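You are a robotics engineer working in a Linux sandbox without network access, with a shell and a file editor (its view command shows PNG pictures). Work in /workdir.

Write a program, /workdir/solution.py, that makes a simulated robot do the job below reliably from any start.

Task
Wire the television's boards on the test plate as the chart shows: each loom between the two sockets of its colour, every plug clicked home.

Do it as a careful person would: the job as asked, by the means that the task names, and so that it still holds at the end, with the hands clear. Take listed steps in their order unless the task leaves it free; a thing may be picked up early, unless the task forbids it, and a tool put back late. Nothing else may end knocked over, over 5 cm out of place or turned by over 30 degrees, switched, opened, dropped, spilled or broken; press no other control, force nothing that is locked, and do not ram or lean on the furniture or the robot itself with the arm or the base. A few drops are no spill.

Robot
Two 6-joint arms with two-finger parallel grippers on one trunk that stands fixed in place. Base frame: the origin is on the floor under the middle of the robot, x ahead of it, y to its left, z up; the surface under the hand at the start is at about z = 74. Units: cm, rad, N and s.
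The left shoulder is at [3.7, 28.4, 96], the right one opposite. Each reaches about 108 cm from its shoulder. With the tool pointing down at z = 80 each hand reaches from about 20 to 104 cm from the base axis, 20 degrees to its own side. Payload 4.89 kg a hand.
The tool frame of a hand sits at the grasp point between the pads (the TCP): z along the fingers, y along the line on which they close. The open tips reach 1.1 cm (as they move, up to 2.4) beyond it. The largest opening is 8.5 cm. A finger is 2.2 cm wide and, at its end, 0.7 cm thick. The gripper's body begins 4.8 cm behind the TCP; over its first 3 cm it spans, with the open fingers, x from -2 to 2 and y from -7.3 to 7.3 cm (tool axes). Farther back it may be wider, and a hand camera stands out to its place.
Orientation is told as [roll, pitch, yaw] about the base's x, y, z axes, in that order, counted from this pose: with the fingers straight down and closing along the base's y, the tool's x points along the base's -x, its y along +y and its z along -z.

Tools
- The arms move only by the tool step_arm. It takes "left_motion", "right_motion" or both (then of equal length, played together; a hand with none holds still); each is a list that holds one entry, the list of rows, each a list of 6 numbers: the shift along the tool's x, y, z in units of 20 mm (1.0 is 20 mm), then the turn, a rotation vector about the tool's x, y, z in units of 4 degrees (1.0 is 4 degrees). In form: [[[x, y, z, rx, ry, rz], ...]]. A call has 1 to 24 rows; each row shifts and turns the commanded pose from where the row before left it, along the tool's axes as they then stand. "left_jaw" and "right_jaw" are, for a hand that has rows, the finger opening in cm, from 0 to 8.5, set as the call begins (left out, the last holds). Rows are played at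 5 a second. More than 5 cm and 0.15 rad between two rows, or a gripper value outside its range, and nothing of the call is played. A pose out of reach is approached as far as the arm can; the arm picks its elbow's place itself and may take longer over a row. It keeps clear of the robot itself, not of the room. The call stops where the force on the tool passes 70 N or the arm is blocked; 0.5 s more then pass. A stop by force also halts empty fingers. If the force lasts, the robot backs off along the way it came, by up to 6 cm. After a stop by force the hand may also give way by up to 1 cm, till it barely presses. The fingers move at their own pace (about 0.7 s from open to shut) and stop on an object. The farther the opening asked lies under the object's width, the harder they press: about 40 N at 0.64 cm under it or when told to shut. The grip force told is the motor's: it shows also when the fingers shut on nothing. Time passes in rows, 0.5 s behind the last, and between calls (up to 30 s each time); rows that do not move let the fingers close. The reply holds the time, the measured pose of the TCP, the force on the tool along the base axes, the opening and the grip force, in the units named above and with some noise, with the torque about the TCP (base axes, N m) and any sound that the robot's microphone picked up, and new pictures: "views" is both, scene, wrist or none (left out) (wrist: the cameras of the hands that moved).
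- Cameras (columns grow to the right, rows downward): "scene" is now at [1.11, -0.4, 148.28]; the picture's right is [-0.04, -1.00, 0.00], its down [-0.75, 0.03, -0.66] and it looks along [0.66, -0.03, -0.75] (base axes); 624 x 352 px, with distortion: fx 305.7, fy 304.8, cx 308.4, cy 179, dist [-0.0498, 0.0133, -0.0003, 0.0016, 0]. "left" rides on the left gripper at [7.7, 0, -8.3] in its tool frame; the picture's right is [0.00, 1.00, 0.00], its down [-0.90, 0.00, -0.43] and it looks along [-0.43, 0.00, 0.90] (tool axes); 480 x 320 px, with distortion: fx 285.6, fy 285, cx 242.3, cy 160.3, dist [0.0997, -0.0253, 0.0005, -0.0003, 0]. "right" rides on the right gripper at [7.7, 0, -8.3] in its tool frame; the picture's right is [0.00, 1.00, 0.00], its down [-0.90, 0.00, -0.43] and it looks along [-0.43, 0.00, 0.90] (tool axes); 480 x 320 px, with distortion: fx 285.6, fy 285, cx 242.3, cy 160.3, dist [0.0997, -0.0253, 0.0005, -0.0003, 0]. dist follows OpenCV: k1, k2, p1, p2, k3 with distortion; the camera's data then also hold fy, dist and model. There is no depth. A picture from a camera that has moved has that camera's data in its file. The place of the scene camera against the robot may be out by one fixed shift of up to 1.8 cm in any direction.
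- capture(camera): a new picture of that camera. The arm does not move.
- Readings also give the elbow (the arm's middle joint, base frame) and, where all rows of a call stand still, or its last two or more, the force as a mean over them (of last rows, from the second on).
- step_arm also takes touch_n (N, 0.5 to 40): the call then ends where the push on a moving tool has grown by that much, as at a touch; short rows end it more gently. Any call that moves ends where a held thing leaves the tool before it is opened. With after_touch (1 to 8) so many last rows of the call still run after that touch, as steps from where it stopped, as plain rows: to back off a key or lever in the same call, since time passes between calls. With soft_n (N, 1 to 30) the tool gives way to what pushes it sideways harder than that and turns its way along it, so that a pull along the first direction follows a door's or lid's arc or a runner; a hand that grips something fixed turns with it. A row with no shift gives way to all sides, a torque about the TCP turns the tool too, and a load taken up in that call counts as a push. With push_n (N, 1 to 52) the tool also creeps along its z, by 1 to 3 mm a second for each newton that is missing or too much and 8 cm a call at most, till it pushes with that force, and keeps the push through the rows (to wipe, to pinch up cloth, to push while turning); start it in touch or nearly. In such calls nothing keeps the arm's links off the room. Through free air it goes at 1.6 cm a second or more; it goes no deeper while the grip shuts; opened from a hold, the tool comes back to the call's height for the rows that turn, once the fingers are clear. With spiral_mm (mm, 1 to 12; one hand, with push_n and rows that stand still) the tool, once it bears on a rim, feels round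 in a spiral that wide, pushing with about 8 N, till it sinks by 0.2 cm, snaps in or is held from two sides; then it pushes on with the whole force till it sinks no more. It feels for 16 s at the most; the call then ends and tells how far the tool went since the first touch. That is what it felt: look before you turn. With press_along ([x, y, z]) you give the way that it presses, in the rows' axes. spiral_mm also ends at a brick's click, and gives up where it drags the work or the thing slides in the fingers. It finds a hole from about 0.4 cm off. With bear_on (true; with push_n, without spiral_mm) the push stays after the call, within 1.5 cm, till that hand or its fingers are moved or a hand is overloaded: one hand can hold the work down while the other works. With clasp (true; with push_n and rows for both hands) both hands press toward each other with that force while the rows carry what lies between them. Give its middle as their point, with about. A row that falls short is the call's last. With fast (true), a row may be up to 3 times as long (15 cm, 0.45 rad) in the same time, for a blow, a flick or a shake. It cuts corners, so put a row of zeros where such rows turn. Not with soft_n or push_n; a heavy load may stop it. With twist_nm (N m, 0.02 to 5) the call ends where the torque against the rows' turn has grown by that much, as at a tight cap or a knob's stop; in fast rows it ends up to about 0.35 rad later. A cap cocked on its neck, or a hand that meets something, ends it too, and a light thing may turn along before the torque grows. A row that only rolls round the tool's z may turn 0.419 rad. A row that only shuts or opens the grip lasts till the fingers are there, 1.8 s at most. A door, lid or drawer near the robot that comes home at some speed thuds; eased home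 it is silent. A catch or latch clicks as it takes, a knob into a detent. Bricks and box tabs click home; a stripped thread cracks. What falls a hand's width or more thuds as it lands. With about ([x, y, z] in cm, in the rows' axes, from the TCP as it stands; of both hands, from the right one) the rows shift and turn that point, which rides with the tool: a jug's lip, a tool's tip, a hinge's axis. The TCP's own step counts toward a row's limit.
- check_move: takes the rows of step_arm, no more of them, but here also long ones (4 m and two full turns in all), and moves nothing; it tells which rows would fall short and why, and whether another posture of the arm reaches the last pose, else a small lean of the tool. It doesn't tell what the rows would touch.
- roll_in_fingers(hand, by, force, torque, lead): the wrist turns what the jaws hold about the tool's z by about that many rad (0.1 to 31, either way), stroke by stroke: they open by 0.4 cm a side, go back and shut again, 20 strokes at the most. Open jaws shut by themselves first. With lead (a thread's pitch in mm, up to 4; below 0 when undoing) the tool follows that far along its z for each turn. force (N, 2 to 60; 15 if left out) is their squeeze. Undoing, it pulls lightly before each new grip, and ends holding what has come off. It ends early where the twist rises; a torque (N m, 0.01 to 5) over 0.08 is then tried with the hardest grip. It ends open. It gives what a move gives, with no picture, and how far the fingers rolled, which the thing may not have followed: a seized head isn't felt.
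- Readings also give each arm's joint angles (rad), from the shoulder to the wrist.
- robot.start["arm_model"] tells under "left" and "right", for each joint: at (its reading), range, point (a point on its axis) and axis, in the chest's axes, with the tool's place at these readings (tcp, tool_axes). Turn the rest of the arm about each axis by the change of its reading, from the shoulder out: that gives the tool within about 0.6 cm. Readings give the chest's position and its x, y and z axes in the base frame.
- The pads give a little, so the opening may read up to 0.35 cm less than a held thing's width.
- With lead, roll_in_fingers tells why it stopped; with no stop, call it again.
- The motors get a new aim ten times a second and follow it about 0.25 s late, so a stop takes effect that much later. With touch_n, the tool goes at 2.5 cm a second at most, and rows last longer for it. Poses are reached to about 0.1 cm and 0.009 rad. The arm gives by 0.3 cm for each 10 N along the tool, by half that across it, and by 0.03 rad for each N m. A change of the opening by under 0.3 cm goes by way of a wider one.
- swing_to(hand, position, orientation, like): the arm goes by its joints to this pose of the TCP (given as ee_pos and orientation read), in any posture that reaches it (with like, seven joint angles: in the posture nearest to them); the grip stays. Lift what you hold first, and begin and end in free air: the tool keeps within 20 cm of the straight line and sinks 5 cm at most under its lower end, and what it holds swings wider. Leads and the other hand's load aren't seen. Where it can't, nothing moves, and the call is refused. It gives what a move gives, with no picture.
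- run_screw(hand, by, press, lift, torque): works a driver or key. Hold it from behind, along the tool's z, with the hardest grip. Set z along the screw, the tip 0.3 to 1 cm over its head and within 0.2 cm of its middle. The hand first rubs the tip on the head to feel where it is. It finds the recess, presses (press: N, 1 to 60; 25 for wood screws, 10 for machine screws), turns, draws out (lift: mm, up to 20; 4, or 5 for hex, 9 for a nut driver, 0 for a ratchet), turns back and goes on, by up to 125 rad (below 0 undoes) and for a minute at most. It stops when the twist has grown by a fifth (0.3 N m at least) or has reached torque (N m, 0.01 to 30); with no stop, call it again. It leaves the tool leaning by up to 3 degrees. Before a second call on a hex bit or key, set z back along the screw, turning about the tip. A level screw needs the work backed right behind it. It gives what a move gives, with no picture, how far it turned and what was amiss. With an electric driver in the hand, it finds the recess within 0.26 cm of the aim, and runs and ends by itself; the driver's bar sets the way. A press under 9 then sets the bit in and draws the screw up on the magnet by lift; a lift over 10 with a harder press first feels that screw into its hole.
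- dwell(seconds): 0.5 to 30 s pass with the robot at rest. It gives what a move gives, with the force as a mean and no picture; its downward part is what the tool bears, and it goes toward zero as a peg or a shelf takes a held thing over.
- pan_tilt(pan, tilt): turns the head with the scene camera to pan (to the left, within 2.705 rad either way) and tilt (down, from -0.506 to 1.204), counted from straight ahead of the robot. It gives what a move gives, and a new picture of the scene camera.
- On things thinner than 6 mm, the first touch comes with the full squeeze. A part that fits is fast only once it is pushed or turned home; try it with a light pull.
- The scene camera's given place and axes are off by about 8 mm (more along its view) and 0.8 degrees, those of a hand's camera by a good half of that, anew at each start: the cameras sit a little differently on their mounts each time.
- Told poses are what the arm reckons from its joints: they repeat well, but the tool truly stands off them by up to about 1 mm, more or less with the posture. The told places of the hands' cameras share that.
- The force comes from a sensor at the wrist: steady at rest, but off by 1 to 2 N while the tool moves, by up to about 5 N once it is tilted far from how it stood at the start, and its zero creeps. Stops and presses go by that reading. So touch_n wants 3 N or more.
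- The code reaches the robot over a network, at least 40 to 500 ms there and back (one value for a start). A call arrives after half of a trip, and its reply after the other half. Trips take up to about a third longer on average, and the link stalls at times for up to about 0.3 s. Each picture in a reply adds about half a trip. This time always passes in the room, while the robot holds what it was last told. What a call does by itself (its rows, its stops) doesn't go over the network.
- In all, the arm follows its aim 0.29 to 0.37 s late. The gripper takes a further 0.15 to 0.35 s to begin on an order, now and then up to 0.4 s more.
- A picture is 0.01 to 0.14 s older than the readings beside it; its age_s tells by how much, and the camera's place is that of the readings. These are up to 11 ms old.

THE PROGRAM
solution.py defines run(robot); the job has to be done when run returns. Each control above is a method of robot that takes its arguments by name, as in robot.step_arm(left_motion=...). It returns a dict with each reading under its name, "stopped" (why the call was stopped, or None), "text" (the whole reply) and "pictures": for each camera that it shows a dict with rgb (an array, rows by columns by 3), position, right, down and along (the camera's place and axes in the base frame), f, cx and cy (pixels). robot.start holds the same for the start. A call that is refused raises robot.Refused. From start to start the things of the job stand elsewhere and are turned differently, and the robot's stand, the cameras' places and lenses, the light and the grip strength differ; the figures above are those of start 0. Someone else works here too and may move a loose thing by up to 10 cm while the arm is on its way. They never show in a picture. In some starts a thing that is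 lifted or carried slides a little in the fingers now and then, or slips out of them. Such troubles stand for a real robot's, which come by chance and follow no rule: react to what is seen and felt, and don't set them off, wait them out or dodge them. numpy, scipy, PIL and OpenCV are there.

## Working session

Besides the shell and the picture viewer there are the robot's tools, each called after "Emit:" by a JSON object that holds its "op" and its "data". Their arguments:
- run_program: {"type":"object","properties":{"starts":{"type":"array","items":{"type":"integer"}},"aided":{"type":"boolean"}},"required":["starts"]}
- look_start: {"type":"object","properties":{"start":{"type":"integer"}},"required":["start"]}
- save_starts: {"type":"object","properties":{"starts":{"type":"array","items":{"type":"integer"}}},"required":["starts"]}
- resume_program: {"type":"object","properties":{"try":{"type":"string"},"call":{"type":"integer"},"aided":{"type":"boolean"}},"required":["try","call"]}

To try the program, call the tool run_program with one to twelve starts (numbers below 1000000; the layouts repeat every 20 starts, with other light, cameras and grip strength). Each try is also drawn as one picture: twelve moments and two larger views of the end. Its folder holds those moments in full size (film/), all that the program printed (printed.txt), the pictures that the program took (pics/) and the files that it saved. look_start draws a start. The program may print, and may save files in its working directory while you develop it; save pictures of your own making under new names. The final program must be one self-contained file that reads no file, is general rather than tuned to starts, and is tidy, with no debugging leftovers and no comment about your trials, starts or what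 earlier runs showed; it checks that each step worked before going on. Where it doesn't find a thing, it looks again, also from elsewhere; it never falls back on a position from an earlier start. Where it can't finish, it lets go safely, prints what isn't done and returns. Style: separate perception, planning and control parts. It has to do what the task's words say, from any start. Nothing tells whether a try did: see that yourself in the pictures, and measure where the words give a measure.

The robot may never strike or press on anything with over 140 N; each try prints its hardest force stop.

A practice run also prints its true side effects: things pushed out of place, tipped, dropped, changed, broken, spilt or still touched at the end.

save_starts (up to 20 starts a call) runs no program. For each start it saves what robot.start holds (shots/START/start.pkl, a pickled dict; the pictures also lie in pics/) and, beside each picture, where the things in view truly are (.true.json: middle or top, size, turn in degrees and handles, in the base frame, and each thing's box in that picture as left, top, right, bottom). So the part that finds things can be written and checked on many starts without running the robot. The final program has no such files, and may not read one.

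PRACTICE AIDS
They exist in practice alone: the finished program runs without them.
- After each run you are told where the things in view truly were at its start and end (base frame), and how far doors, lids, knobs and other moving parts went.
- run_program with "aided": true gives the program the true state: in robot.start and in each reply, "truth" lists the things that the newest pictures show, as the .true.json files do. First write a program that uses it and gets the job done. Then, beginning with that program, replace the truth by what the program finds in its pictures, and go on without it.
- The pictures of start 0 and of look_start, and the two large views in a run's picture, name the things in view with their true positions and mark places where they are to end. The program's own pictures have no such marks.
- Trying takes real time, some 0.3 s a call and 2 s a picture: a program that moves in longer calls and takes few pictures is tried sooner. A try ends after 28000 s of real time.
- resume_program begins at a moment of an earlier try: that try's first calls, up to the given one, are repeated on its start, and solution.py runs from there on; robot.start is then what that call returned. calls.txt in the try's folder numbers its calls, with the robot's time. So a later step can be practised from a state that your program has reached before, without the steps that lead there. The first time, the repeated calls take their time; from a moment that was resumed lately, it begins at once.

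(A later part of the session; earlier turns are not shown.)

View /workdir/runs/085_start220/film.png

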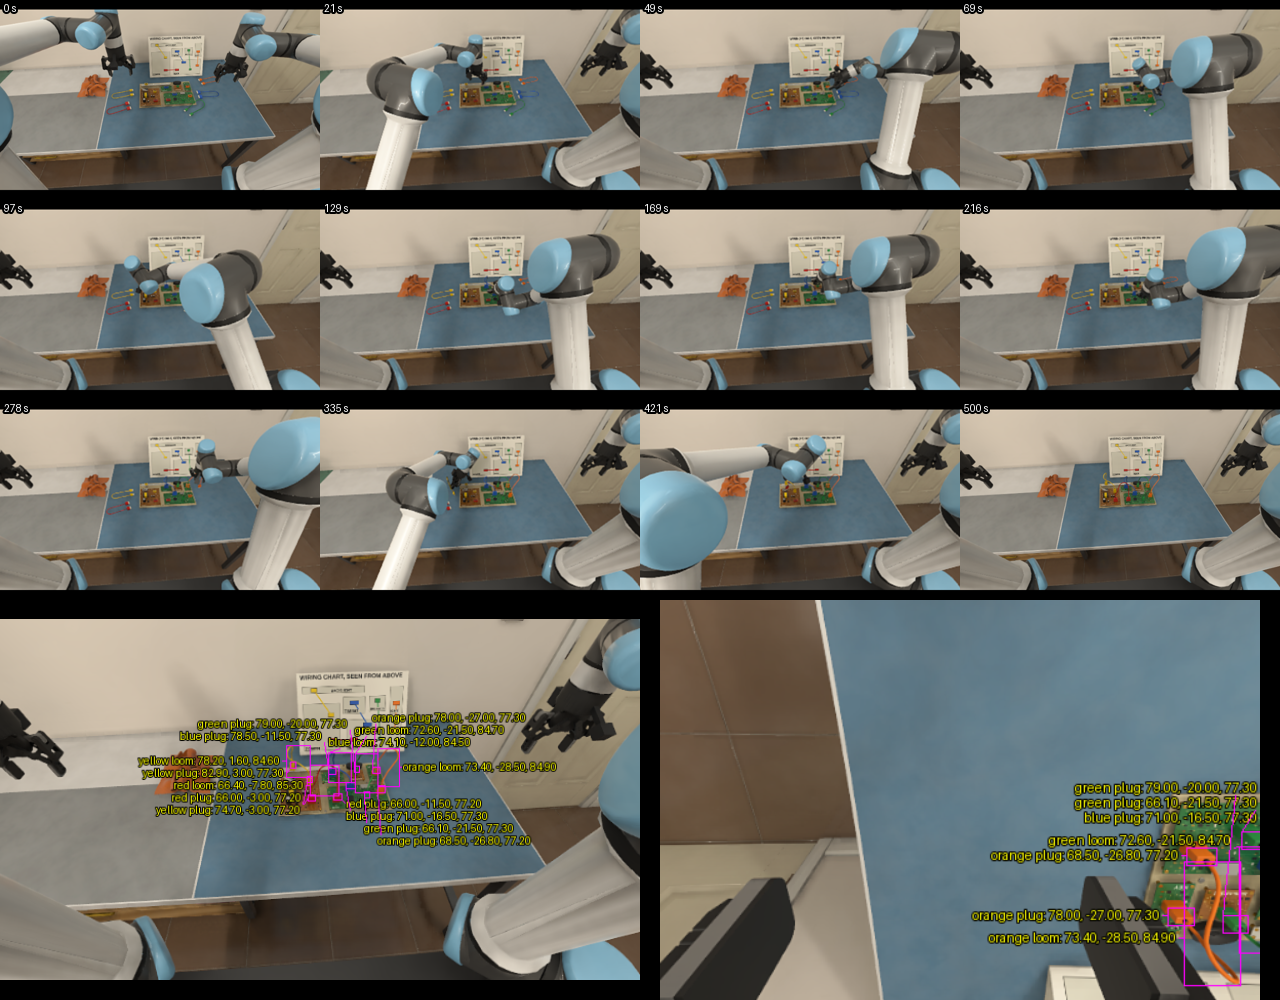

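Emit:
{"op": "run_program", "data": {"starts": [240,241,251,252,253,254,255,256,257,258,260,267], "aided": false}}

```text
start 240: the program ran to its end; ended at 552 s after 304 calls; force stops 0; side effects: none; picture: runs/086_start240/film.png
truly, at the start (base frame, cm): red loom middle [61.7, 23.3, 74.3]; red plug middle [61.9, 14.7, 74.5], turned -59.0 degrees; red plug middle [66.3, 16.0, 74.5], turned -121.0 degrees; yellow loom middle [75.0, 21.7, 74.3]; yellow plug middle [74.2, 13.1, 74.5], turned 69.0 degrees; yellow plug middle [78.7, 13.9, 74.5], turned 116.0 degrees; blue loom middle [70.9, -42.6, 74.3]; blue plug middle [68.6, -34.3, 74.5], turned 84.0 degrees; blue plug middle [73.2, -34.3, 74.5], turned 102.0 degrees; green loom middle [60.2, -30.0, 75.0]; green plug middle [53.9, -24.5, 74.5], turned 149.0 degrees; green plug middle [57.7, -21.9, 74.5], turned 164.0 degrees; orange loom middle [86.3, -47.6, 74.3]; orange plug middle [82.0, -40.2, 74.5], turned 26.0 degrees; orange plug middle [86.4, -39.0, 74.5], turned -101.0 degrees
truly, at the end (base frame, cm): red loom middle [66.4, -7.8, 85.3]; red plug middle [66.0, -3.0, 77.2], turned -179.0 degrees; red plug middle [66.0, -11.5, 77.2], turned -180.0 degrees; yellow loom middle [78.3, 1.6, 84.6]; yellow plug middle [74.7, -3.0, 77.2], turned 180.0 degrees; yellow plug middle [82.9, 3.0, 77.2], turned -180.0 degrees; blue loom middle [74.2, -12.0, 84.5]; blue plug middle [78.5, -11.5, 77.2], turned -179.0 degrees; blue plug middle [71.0, -16.5, 77.2], turned -179.0 degrees; green loom middle [72.7, -21.7, 84.6]; green plug middle [66.1, -21.5, 77.3], turned 180.0 degrees; green plug middle [79.0, -20.0, 77.2], turned -180.0 degrees; orange loom middle [73.6, -28.7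, 84.8]; orange plug middle [68.5, -26.8, 77.2], turned -179.0 degrees; orange plug middle [78.0, -27.0, 77.2], turned 180.0 degrees
All five looms are wired.

start 241: the program ran to its end; ended at 585 s after 296 calls; force stops 0; side effects: none; picture: runs/086_start241/film.png
truly, at the start (base frame, cm): red loom middle [61.8, 37.7, 74.3]; red plug middle [58.2, 29.9, 74.5], turned -85.0 degrees; red plug middle [62.8, 29.2, 74.5], turned -148.0 degrees; yellow loom middle [75.7, 35.4, 74.3]; yellow plug middle [73.7, 27.1, 74.5], turned 60.0 degrees; yellow plug middle [78.2, 27.2, 74.5], turned 108.0 degrees; blue loom middle [73.8, -30.8, 74.3]; blue plug middle [72.2, -22.4, 74.5], turned 79.0 degrees; blue plug middle [76.8, -22.7, 74.5], turned 97.0 degrees; green loom middle [66.1, -29.6, 74.3]; green plug middle [62.1, -22.1, 74.5], turned -59.0 degrees; green plug middle [66.6, -21.0, 74.5], turned -91.0 degrees; orange loom middle [87.9, -27.1, 74.3]; orange plug middle [81.5, -21.4, 74.5], turned 45.0 degrees; orange plug middle [85.3, -18.9, 74.5], turned -82.0 degrees; screen cloth middle [85.9, 57.8, 75.3], its own corners [[74.1, 47.4, 74.1], [95.2, 47.4, 74.1], [96.9, 67.1, 74.4], [75.1, 67.6, 74.2]], 43% lying open
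truly, at the end (base frame, cm): red loom middle [66.2, 7.2, 85.4]; red plug middle [66.0, 12.0, 77.3], turned -179.0 degrees; red plug middle [66.0, 3.5, 77.2], turned -179.0 degrees; yellow loom middle [78.2, 16.6, 84.6]; yellow plug middle [74.7, 12.0, 77.2], turned -179.0 degrees; yellow plug middle [82.9, 18.0, 77.3], turned -180.0 degrees; blue loom middle [74.2, 3.0, 84.5]; blue plug middle [78.5, 3.5, 77.3], turned 179.0 degrees; blue plug middle [71.0, -1.5, 77.3], turned -179.0 degrees; green loom middle [72.9, -7.2, 84.6]; green plug middle [66.0, -6.5, 77.2], turned 178.0 degrees; green plug middle [79.0, -5.0, 77.3], turned 179.0 degrees; orange loom middle [73.3, -13.5, 84.9]; orange plug middle [68.5, -11.8, 77.2], turned 180.0 degrees; orange plug middle [77.9, -12.0, 77.3], turned -180.0 degrees
All five looms are wired.

start 251: the program ran to its end; ended at 479 s after 260 calls; force stops 0; side effects: none; picture: runs/086_start251/film.png
truly, at the start (base frame, cm): red loom middle [56.8, 27.2, 74.3]; red plug middle [51.1, 20.7, 74.5], turned -102.0 degrees; red plug middle [55.2, 18.7, 74.5], turned -165.0 degrees; yellow loom middle [67.9, 29.5, 74.3]; yellow plug middle [66.3, 21.1, 74.5], turned 63.0 degrees; yellow plug middle [70.9, 21.5, 74.5], turned 111.0 degrees; blue loom middle [67.0, -41.3, 74.3]; blue plug middle [66.1, -32.7, 74.5], turned 74.0 degrees; blue plug middle [70.6, -33.5, 74.5], turned 93.0 degrees; green loom middle [51.5, -38.9, 74.3]; green plug middle [51.3, -30.3, 74.5], turned -86.0 degrees; green plug middle [55.8, -31.5, 74.5], turned -118.0 degrees; orange loom middle [79.4, -40.8, 74.3]; orange plug middle [78.2, -32.3, 74.5], turned 4.0 degrees; orange plug middle [82.7, -32.9, 74.5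], turned -123.0 degrees
truly, at the end (base frame, cm): red loom middle [61.5, -2.7, 85.4]; red plug middle [61.0, 2.0, 77.2], turned -179.0 degrees; red plug middle [61.0, -6.5, 77.3], turned -179.0 degrees; yellow loom middle [73.2, 6.6, 84.6]; yellow plug middle [69.7, 2.0, 77.2], turned -180.0 degrees; yellow plug middle [77.9, 8.0, 77.3], turned -179.0 degrees; blue loom middle [69.2, -6.9, 84.4]; blue plug middle [73.5, -6.5, 77.3], turned 180.0 degrees; blue plug middle [66.0, -11.5, 77.3], turned -179.0 degrees; green loom middle [67.9, -17.3, 84.6]; green plug middle [61.0, -16.5, 77.2], turned -179.0 degrees; green plug middle [74.0, -15.0, 77.3], turned 179.0 degrees; orange loom middle [68.5, -23.5, 84.9]; orange plug middle [63.5, -21.8, 77.2], turned 180.0 degrees; orange plug middle [73.0, -22.0, 77.3], turned 179.0 degrees
All five looms are wired.

start 252: the program ran to its end; ended at 577 s after 293 calls; force stops 0; side effects: none; picture: runs/086_start252/film.png
truly, at the start (base frame, cm): red loom middle [57.5, 41.3, 74.3]; red plug middle [54.2, 33.3, 74.5], turned -83.0 degrees; red plug middle [58.8, 32.8, 74.5], turned -146.0 degrees; yellow loom middle [81.6, 41.7, 74.3]; yellow plug middle [80.2, 33.2, 74.5], turned 64.0 degrees; yellow plug middle [84.8, 33.7, 74.5], turned 112.0 degrees; blue loom middle [67.2, -27.1, 74.3]; blue plug middle [65.0, -18.8, 74.5], turned 83.0 degrees; blue plug middle [69.6, -18.9, 74.5], turned 102.0 degrees; green loom middle [53.5, -25.7, 74.3]; green plug middle [55.5, -17.4, 74.5], turned -100.0 degrees; green plug middle [59.5, -19.6, 74.5], turned -132.0 degrees; orange loom middle [78.4, -26.9, 74.3]; orange plug middle [77.4, -18.4, 74.5], turned 3.0 degrees; orange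 plug middle [81.9, -19.1, 74.5], turned -124.0 degrees; screen cloth middle [80.9, 62.8, 75.3], its own corners [[69.1, 52.4, 74.1], [90.2, 52.4, 74.1], [91.9, 72.1, 74.4], [70.1, 72.6, 74.2]], 43% lying open
truly, at the end (base frame, cm): red loom middle [61.6, 12.3, 85.3]; red plug middle [61.0, 17.0, 77.2], turned -180.0 degrees; red plug middle [61.0, 8.5, 77.2], turned -179.0 degrees; yellow loom middle [73.2, 21.4, 84.6]; yellow plug middle [69.7, 17.0, 77.3], turned -178.0 degrees; yellow plug middle [77.9, 23.0, 77.3], turned 179.0 degrees; blue loom middle [69.1, 7.9, 84.5]; blue plug middle [73.5, 8.5, 77.3], turned 180.0 degrees; blue plug middle [66.0, 3.5, 77.2], turned -180.0 degrees; green loom middle [67.9, -2.3, 84.6]; green plug middle [61.0, -1.5, 77.3], turned -180.0 degrees; green plug middle [74.0, 0.0, 77.3], turned 180.0 degrees; orange loom middle [68.5, -8.5, 84.9]; orange plug middle [63.5, -6.8, 77.3], turned 178.0 degrees; orange plug middle [73.0, -7.0, 77.3], turned 180.0 degrees
All five looms are wired.

start 253: the program ran to its end; ended at 497 s after 260 calls; force stops 0; side effects: none; picture: runs/086_start253/film.png
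truly, at the start (base frame, cm): red loom middle [41.6, 38.5, 74.3]; red plug middle [42.4, 29.9, 74.5], turned -55.0 degrees; red plug middle [46.7, 31.6, 74.5], turned -118.0 degrees; yellow loom middle [74.9, 43.1, 74.3]; yellow plug middle [69.3, 36.5, 74.5], turned 34.0 degrees; yellow plug middle [73.5, 34.6, 74.5], turned 81.0 degrees; blue loom middle [58.4, -27.1, 74.3]; blue plug middle [60.4, -18.8, 74.5], turned 55.0 degrees; blue plug middle [64.4, -21.0, 74.5], turned 73.0 degrees; green loom middle [41.9, -10.0, 74.3]; green plug middle [39.5, -1.8, 74.5], turned -71.0 degrees; green plug middle [44.1, -1.7, 74.5], turned -103.0 degrees; orange loom middle [72.0, -23.7, 74.3]; orange plug middle [72.2, -15.1, 74.5], turned -6.0 degrees; orange plug middle [76.6, -16.4, 74.5], turned -133.0 degrees; wiring chart middle [92.2, 9.9, 87.3], turned -89.0 degrees
truly, at the end (base frame, cm): red loom middle [56.3, 12.3, 85.3]; red plug middle [56.0, 17.0, 77.2], turned -179.0 degrees; red plug middle [56.0, 8.5, 77.2], turned 180.0 degrees; yellow loom middle [68.2, 21.4, 84.6]; yellow plug middle [64.7, 17.0, 77.2], turned -180.0 degrees; yellow plug middle [72.9, 23.0, 77.3], turned -180.0 degrees; blue loom middle [64.2, 8.1, 84.4]; blue plug middle [68.5, 8.5, 77.2], turned 179.0 degrees; blue plug middle [61.0, 3.5, 77.2], turned -179.0 degrees; green loom middle [62.9, -2.3, 84.6]; green plug middle [56.0, -1.5, 77.2], turned -180.0 degrees; green plug middle [69.0, 0.0, 77.3], turned 179.0 degrees; orange loom middle [63.5, -8.7, 84.8]; orange plug middle [58.5, -6.8, 77.2], turned 180.0 degrees; orange plug middle [68.0, -7.0, 77.2], turned 179.0 degrees; screen cloth middle [75.9, 62.8, 75.3], its own corners [[64.1, 52.4, 74.1], [85.2, 52.4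, 74.1], [86.9, 72.1, 74.4], [65.1, 72.6, 74.2]], 43% lying open
All five looms are wired.

start 254: the program ran to its end; ended at 638 s after 292 calls; force stops 0; side effects: none; picture: runs/086_start254/film.png
truly, at the start (base frame, cm): red loom middle [54.6, 28.1, 74.3]; red plug middle [55.6, 19.6, 74.5], turned -54.0 degrees; red plug middle [59.9, 21.3, 74.5], turned -116.0 degrees; yellow loom middle [69.2, 27.3, 74.3]; yellow plug middle [70.7, 18.8, 74.5], turned 84.0 degrees; yellow plug middle [74.9, 20.8, 74.5], turned 132.0 degrees; blue loom middle [75.0, -36.6, 74.3]; blue plug middle [71.9, -28.6, 74.5], turned 89.0 degrees; blue plug middle [76.5, -28.1, 74.5], turned 107.0 degrees; green loom middle [54.8, -36.9, 74.3]; green plug middle [51.9, -28.8, 74.5], turned -67.0 degrees; green plug middle [56.5, -28.5, 74.5], turned -99.0 degrees; orange loom middle [83.4, -40.7, 74.3]; orange plug middle [78.5, -33.6, 74.5], turned 30.0 degrees; orange plug middle [82.9, -32.1, 74.5], turned -97.0 degrees
truly, at the end (base frame, cm): red loom middle [61.3, -2.8, 85.3]; red plug middle [61.0, 2.0, 77.3], turned -179.0 degrees; red plug middle [61.0, -6.5, 77.2], turned -180.0 degrees; yellow loom middle [73.1, 6.6, 84.5]; yellow plug middle [69.7, 2.0, 77.3], turned -179.0 degrees; yellow plug middle [77.9, 8.0, 77.3], turned -180.0 degrees; blue loom middle [68.9, -7.0, 84.5]; blue plug middle [73.4, -6.5, 77.3], turned -180.0 degrees; blue plug middle [65.9, -11.5, 77.3], turned -180.0 degrees; green loom middle [67.9, -17.2, 84.6]; green plug middle [61.0, -16.5, 77.3], turned 179.0 degrees; green plug middle [74.0, -15.0, 77.3], turned 179.0 degrees; orange loom middle [68.5, -23.6, 84.9]; orange plug middle [63.5, -21.8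, 77.2], turned 180.0 degrees; orange plug middle [73.0, -22.0, 77.3], turned -179.0 degrees
All five looms are wired.

start 255: the program ran to its end; ended at 560 s after 295 calls; force stops 0; side effects: none; picture: runs/086_start255/film.png
truly, at the start (base frame, cm): red loom middle [45.1, 37.1, 74.3]; red plug middle [41.2, 29.4, 74.5], turned -87.0 degrees; red plug middle [45.8, 28.5, 74.5], turned -149.0 degrees; yellow loom middle [59.1, 37.3, 74.3]; yellow plug middle [59.9, 28.8, 74.5], turned 79.0 degrees; yellow plug middle [64.2, 30.4, 74.5], turned 127.0 degrees; blue loom middle [56.5, -29.8, 74.3]; blue plug middle [56.9, -21.2, 74.5], turned 65.0 degrees; blue plug middle [61.3, -22.7, 74.5], turned 84.0 degrees; green loom middle [38.8, -19.0, 74.3]; green plug middle [36.8, -10.7, 74.5], turned -73.0 degrees; green plug middle [41.4, -10.8, 74.5], turned -105.0 degrees; orange loom middle [75.8, -28.6, 74.3]; orange plug middle [73.5, -20.3, 74.5], turned 11.0 degrees; orange plug middle [78.1, -20.4, 74.5], turned -116.0 degrees; screen cloth middle [70.9, 57.8, 75.3], its own corners [[59.1, 47.4, 74.1], [80.2, 47.4, 74.1], [81.9, 67.1, 74.4], [60.1, 67.6, 74.2]], 43% lying open
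truly, at the end (base frame, cm): red loom middle [51.3, 7.3, 85.4]; red plug middle [51.0, 12.0, 77.2], turned -179.0 degrees; red plug middle [51.0, 3.5, 77.2], turned -180.0 degrees; yellow loom middle [63.3, 16.6, 84.5]; yellow plug middle [59.7, 12.0, 77.2], turned 179.0 degrees; yellow plug middle [67.9, 18.0, 77.2], turned 180.0 degrees; blue loom middle [59.2, 3.0, 84.5]; blue plug middle [63.5, 3.5, 77.2], turned -180.0 degrees; blue plug middle [56.0, -1.5, 77.2], turned -179.0 degrees; green loom middle [57.8, -7.2, 84.6]; green plug middle [51.0, -6.5, 77.2], turned 179.0 degrees; green plug middle [64.0, -5.0, 77.3], turned 179.0 degrees; orange loom middle [58.4, -13.4, 84.9]; orange plug middle [53.5, -11.8, 77.2], turned -179.0 degrees; orange plug middle [63.0, -12.0, 77.3], turned 179.0 degrees; screen cloth middle [70.9, 57.8, 75.3], its own corners [[59.1, 47.4, 74.1], [80.2, 47.4, 74.1], [81.9, 67.1, 74.4], [60.1, 67.6, 74.2]], 43% lying open
All five looms are wired.

start 256: the program ran to its end; ended at 524 s after 259 calls; force stops 0; side effects: none; picture: runs/086_start256/film.png
truly, at the start (base frame, cm): red loom middle [63.1, 30.7, 74.3]; red plug middle [64.4, 22.2, 74.5], turned -51.0 degrees; red plug middle [68.6, 24.1, 74.5], turned -114.0 degrees; yellow loom middle [85.3, 30.1, 74.3]; yellow plug middle [82.3, 22.0, 74.5], turned 54.0 degrees; yellow plug middle [86.9, 21.6, 74.5], turned 101.0 degrees; blue loom middle [74.9, -31.5, 74.3]; blue plug middle [72.5, -23.3, 74.5], turned 84.0 degrees; blue plug middle [77.2, -23.2, 74.5], turned 103.0 degrees; green loom middle [67.3, -33.4, 74.3]; green plug middle [62.4, -26.4, 74.5], turned -53.0 degrees; green plug middle [66.8, -24.9, 74.5], turned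 -84.0 degrees; orange loom middle [81.3, -38.0, 74.3]; orange plug middle [79.1, -29.7, 74.5], turned 11.0 degrees; orange plug middle [83.7, -29.7, 74.5], turned -116.0 degrees
truly, at the end (base frame, cm): red loom middle [66.7, 2.3, 85.3]; red plug middle [66.0, 7.0, 77.3], turned -180.0 degrees; red plug middle [66.0, -1.5, 77.3], turned 180.0 degrees; yellow loom middle [78.1, 11.5, 84.6]; yellow plug middle [74.7, 7.0, 77.2], turned -179.0 degrees; yellow plug middle [82.8, 13.0, 77.3], turned -180.0 degrees; blue loom middle [74.2, -2.0, 84.5]; blue plug middle [78.5, -1.5, 77.2], turned -180.0 degrees; blue plug middle [71.0, -6.5, 77.2], turned -180.0 degrees; green loom middle [72.9, -12.2, 84.7]; green plug middle [66.0, -11.5, 77.2], turned 179.0 degrees; green plug middle [79.0, -10.0, 77.2], turned 178.0 degrees; orange loom middle [73.5, -18.6, 84.8]; orange plug middle [68.5, -16.8, 77.2], turned -179.0 degrees; orange plug middle [78.0, -17.0, 77.2], turned 180.0 degrees
All five looms are wired.

start 257: the program ran to its end; ended at 492 s after 260 calls; force stops 0; side effects: none; picture: runs/086_start257/film.png
truly, at the start (base frame, cm): red loom middle [56.6, 38.7, 74.3]; red plug middle [55.2, 30.2, 74.5], turned -70.0 degrees; red plug middle [59.8, 30.7, 74.5], turned -133.0 degrees; yellow loom middle [81.0, 42.9, 74.3]; yellow plug middle [76.2, 35.8, 74.5], turned 40.0 degrees; yellow plug middle [80.6, 34.4, 74.5], turned 87.0 degrees; blue loom middle [76.8, -24.0, 74.3]; blue plug middle [72.6, -16.5, 74.5], turned 97.0 degrees; blue plug middle [77.0, -15.4, 74.5], turned 116.0 degrees; green loom middle [59.9, -21.0, 74.3]; green plug middle [53.1, -15.7, 74.5], turned -35.0 degrees; green plug middle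 [56.8, -13.0, 74.5], turned -67.0 degrees; orange loom middle [89.8, -26.2, 74.3]; orange plug middle [86.3, -18.4, 74.5], turned 20.0 degrees; orange plug middle [90.8, -17.7, 74.5], turned -107.0 degrees; screen cloth middle [85.9, 62.8, 75.3], its own corners [[74.1, 52.4, 74.1], [95.2, 52.4, 74.1], [96.9, 72.1, 74.4], [75.1, 72.6, 74.2]], 43% lying open
truly, at the end (base frame, cm): red loom middle [66.3, 12.2, 85.4]; red plug middle [66.0, 17.0, 77.3], turned -179.0 degrees; red plug middle [66.0, 8.5, 77.3], turned -179.0 degrees; yellow loom middle [78.3, 21.4, 84.6]; yellow plug middle [74.7, 17.0, 77.2], turned -179.0 degrees; yellow plug middle [82.9, 23.0, 77.2], turned -179.0 degrees; blue loom middle [74.2, 8.0, 84.5]; blue plug middle [78.5, 8.5, 77.3], turned 180.0 degrees; blue plug middle [71.0, 3.5, 77.2], turned -180.0 degrees; green loom middle [72.9, -2.2, 84.7]; green plug middle [66.0, -1.5, 77.3], turned -180.0 degrees; green plug middle [79.0, 0.0, 77.3], turned 179.0 degrees; orange loom middle [73.5, -8.5, 84.9]; orange plug middle [68.5, -6.8, 77.2], turned 180.0 degrees; orange plug middle [78.0, -7.0, 77.3], turned 179.0 degrees
All five looms are wired.

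start 258: the program ran to its end; ended at 643 s after 333 calls; force stops 0; side effects: none; picture: runs/086_start258/film.png
truly, at the start (base frame, cm): red loom middle [57.3, 38.0, 74.3]; red plug middle [53.5, 30.3, 74.5], turned 65.0 degrees; red plug middle [57.2, 29.8, 74.5], turned -58.0 degrees; yellow loom middle [67.6, 36.1, 74.3]; yellow plug middle [69.6, 28.2, 74.5], turned -79.0 degrees; yellow plug middle [74.0, 29.7, 74.5], turned 129.0 degrees; blue loom middle [70.5, -32.4, 74.4]; blue plug middle [70.1, -23.9, 74.6], turned 76.0 degrees; blue plug middle [73.0, -24.5, 74.5], turned 76.0 degrees; green loom middle [64.8, -28.6, 74.5]; green plug middle [58.0, -22.9, 74.5], turned 54.0 degrees; green plug middle [62.1, -20.8, 74.5], turned 34.0 degrees; orange loom middle [84.1, -26.7, 74.3]; orange plug middle [78.0, -20.7, 74.5], turned 41.0 degrees; orange plug middle [81.9, -18.4, 74.5], turned -86.0 degrees
truly, at the end (base frame, cm): red loom middle [61.4, 7.2, 85.3]; red plug middle [61.0, 12.0, 77.2], turned -179.0 degrees; red plug middle [61.0, 3.5, 77.2], turned 180.0 degrees; yellow loom middle [73.1, 16.6, 84.6]; yellow plug middle [69.7, 12.0, 77.2], turned -180.0 degrees; yellow plug middle [77.8, 18.0, 77.3], turned 180.0 degrees; blue loom middle [69.2, 3.0, 84.5]; blue plug middle [73.5, 3.5, 77.3], turned 179.0 degrees; blue plug middle [66.0, -1.5, 77.2], turned -180.0 degrees; green loom middle [67.9, -7.1, 84.7]; green plug middle [61.0, -6.5, 77.2], turned -180.0 degrees; green plug middle [74.0, -5.0, 77.3], turned 179.0 degrees; orange loom middle [68.5, -13.6, 84.8]; orange plug middle [63.5, -11.8, 77.2], turned 179.0 degrees; orange plug middle [73.0, -12.0, 77.2], turned 179.0 degrees
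All five looms are wired.

start 260: the program ran to its end; ended at 570 s after 299 calls; force stops 0; side effects: none; picture: runs/086_start260/film.png
truly, at the start (base frame, cm): red loom middle [61.7, 23.3, 74.3]; red plug middle [61.9, 14.7, 74.5], turned -59.0 degrees; red plug middle [66.3, 16.0, 74.5], turned -121.0 degrees; yellow loom middle [75.0, 21.7, 74.3]; yellow plug middle [74.2, 13.1, 74.5], turned 69.0 degrees; yellow plug middle [78.7, 13.9, 74.5], turned 116.0 degrees; blue loom middle [70.9, -42.6, 74.3]; blue plug middle [68.6, -34.3, 74.5], turned 84.0 degrees; blue plug middle [73.2, -34.3, 74.5], turned 102.0 degrees; green loom middle [60.2, -30.0, 75.0]; green plug middle [53.9, -24.5, 74.5], turned 149.0 degrees; green plug middle [57.7, -21.9, 74.5], turned 164.0 degrees; orange loom middle [86.3, -47.6, 74.3]; orange plug middle [82.0, -40.2, 74.5], turned 26.0 degrees; orange plug middle [86.4, -39.0, 74.5], turned -101.0 degrees
truly, at the end (base frame, cm): red loom middle [66.4, -7.8, 85.3]; red plug middle [66.0, -3.0, 77.3], turned -179.0 degrees; red plug middle [66.0, -11.5, 77.2], turned 180.0 degrees; yellow loom middle [78.2, 1.6, 84.6]; yellow plug middle [74.7, -3.0, 77.2], turned -179.0 degrees; yellow plug middle [82.9, 3.0, 77.3], turned 179.0 degrees; blue loom middle [74.2, -11.9, 84.4]; blue plug middle [78.5, -11.5, 77.2], turned -180.0 degrees; blue plug middle [71.0, -16.5, 77.2], turned -180.0 degrees; green loom middle [72.6, -21.6, 84.7]; green plug middle [66.1, -21.5, 77.3], turned 180.0 degrees; green plug middle [79.0, -20.0, 77.3], turned 179.0 degrees; orange loom middle [73.6, -28.6, 84.8]; orange plug middle [68.5, -26.8, 77.2], turned -180.0 degrees; orange plug middle [78.0,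 -27.0, 77.2], turned 180.0 degrees
All five looms are wired.

start 267: the program ran to its end; ended at 675 s after 299 calls; force stops 0; side effects: none; picture: runs/086_start267/film.png
truly, at the start (base frame, cm): red loom middle [62.4, 31.9, 74.3]; red plug middle [61.9, 23.4, 74.5], turned -63.0 degrees; red plug middle [66.4, 24.4, 74.5], turned -126.0 degrees; yellow loom middle [80.8, 31.2, 74.3]; yellow plug middle [76.4, 23.9, 74.5], turned 43.0 degrees; yellow plug middle [80.8, 22.6, 74.5], turned 91.0 degrees; blue loom middle [80.0, -35.5, 74.3]; blue plug middle [75.3, -28.4, 74.5], turned 102.0 degrees; blue plug middle [79.6, -26.9, 74.5], turned 120.0 degrees; green loom middle [63.5, -21.9, 74.3]; green plug middle [57.5, -15.8, 74.5], turned -43.0 degrees; green plug middle [61.5, -13.6, 74.5], turned -75.0 degrees; orange loom middle [91.9, -33.6, 74.3]; orange plug middle [92.6, -25.0, 74.5], turned -9.0 degrees; orange plug middle [96.9, -26.6, 74.5], turned -136.0 degrees
truly, at the end (base frame, cm): red loom middle [71.5, 2.2, 85.3]; red plug middle [71.0, 7.0, 77.2], turned -179.0 degrees; red plug middle [71.0, -1.5, 77.2], turned -179.0 degrees; yellow loom middle [83.3, 11.6, 84.6]; yellow plug middle [79.7, 7.0, 77.3], turned -179.0 degrees; yellow plug middle [87.9, 13.0, 77.2], turned -178.0 degrees; blue loom middle [79.0, -2.0, 84.5]; blue plug middle [83.5, -1.5, 77.3], turned 180.0 degrees; blue plug middle [76.0, -6.5, 77.3], turned -179.0 degrees; green loom middle [77.9, -12.2, 84.6]; green plug middle [71.0, -11.5, 77.3], turned 180.0 degrees; green plug middle [84.0, -10.0, 77.2], turned 179.0 degrees; orange loom middle [78.4, -18.4, 84.9]; orange plug middle [73.5, -16.8, 77.2], turned 180.0 degrees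; orange plug middle [82.9, -17.0, 77.3], turned -180.0 degrees
All five looms are wired.
```

```bash
cd /workdir && cmp solution.py final_v10.py && cmp solution.py runs/086_start258/solution.py && echo same && cat runs/085_*/printed.txt runs/086_*/printed.txt | sort | uniq -c && grep -n "print(" solution.py && grep -n -i -E "open\(|truth|pickle|debug|trial|imwrite|TODO" solution.py; head -20 runs/086_start258/calls.txt | cut -c1-200
```

```text
same
     24 All five looms are wired.
1866:            print(*details, trouble, sep=": ")
1909:        print("Not done, the looms: " + ", ".join(unwired) if unwired else "All five looms are wired.")
1 1.5 s step_arm
2 4.6 s step_arm
3 5.5 s step_arm
4 8.6 s step_arm
5 9.7 s pan_tilt
6 14.7 s step_arm
7 14.8 s capture
8 17.0 s step_arm
9 17.1 s capture
10 19.7 s step_arm
11 19.8 s capture
12 25.0 s step_arm
13 25.1 s capture
14 27.4 s step_arm
15 31.1 s step_arm
16 36.2 s step_arm
17 36.3 s capture
18 38.6 s step_arm
19 38.7 s capture
20 41.3 s step_arm
```

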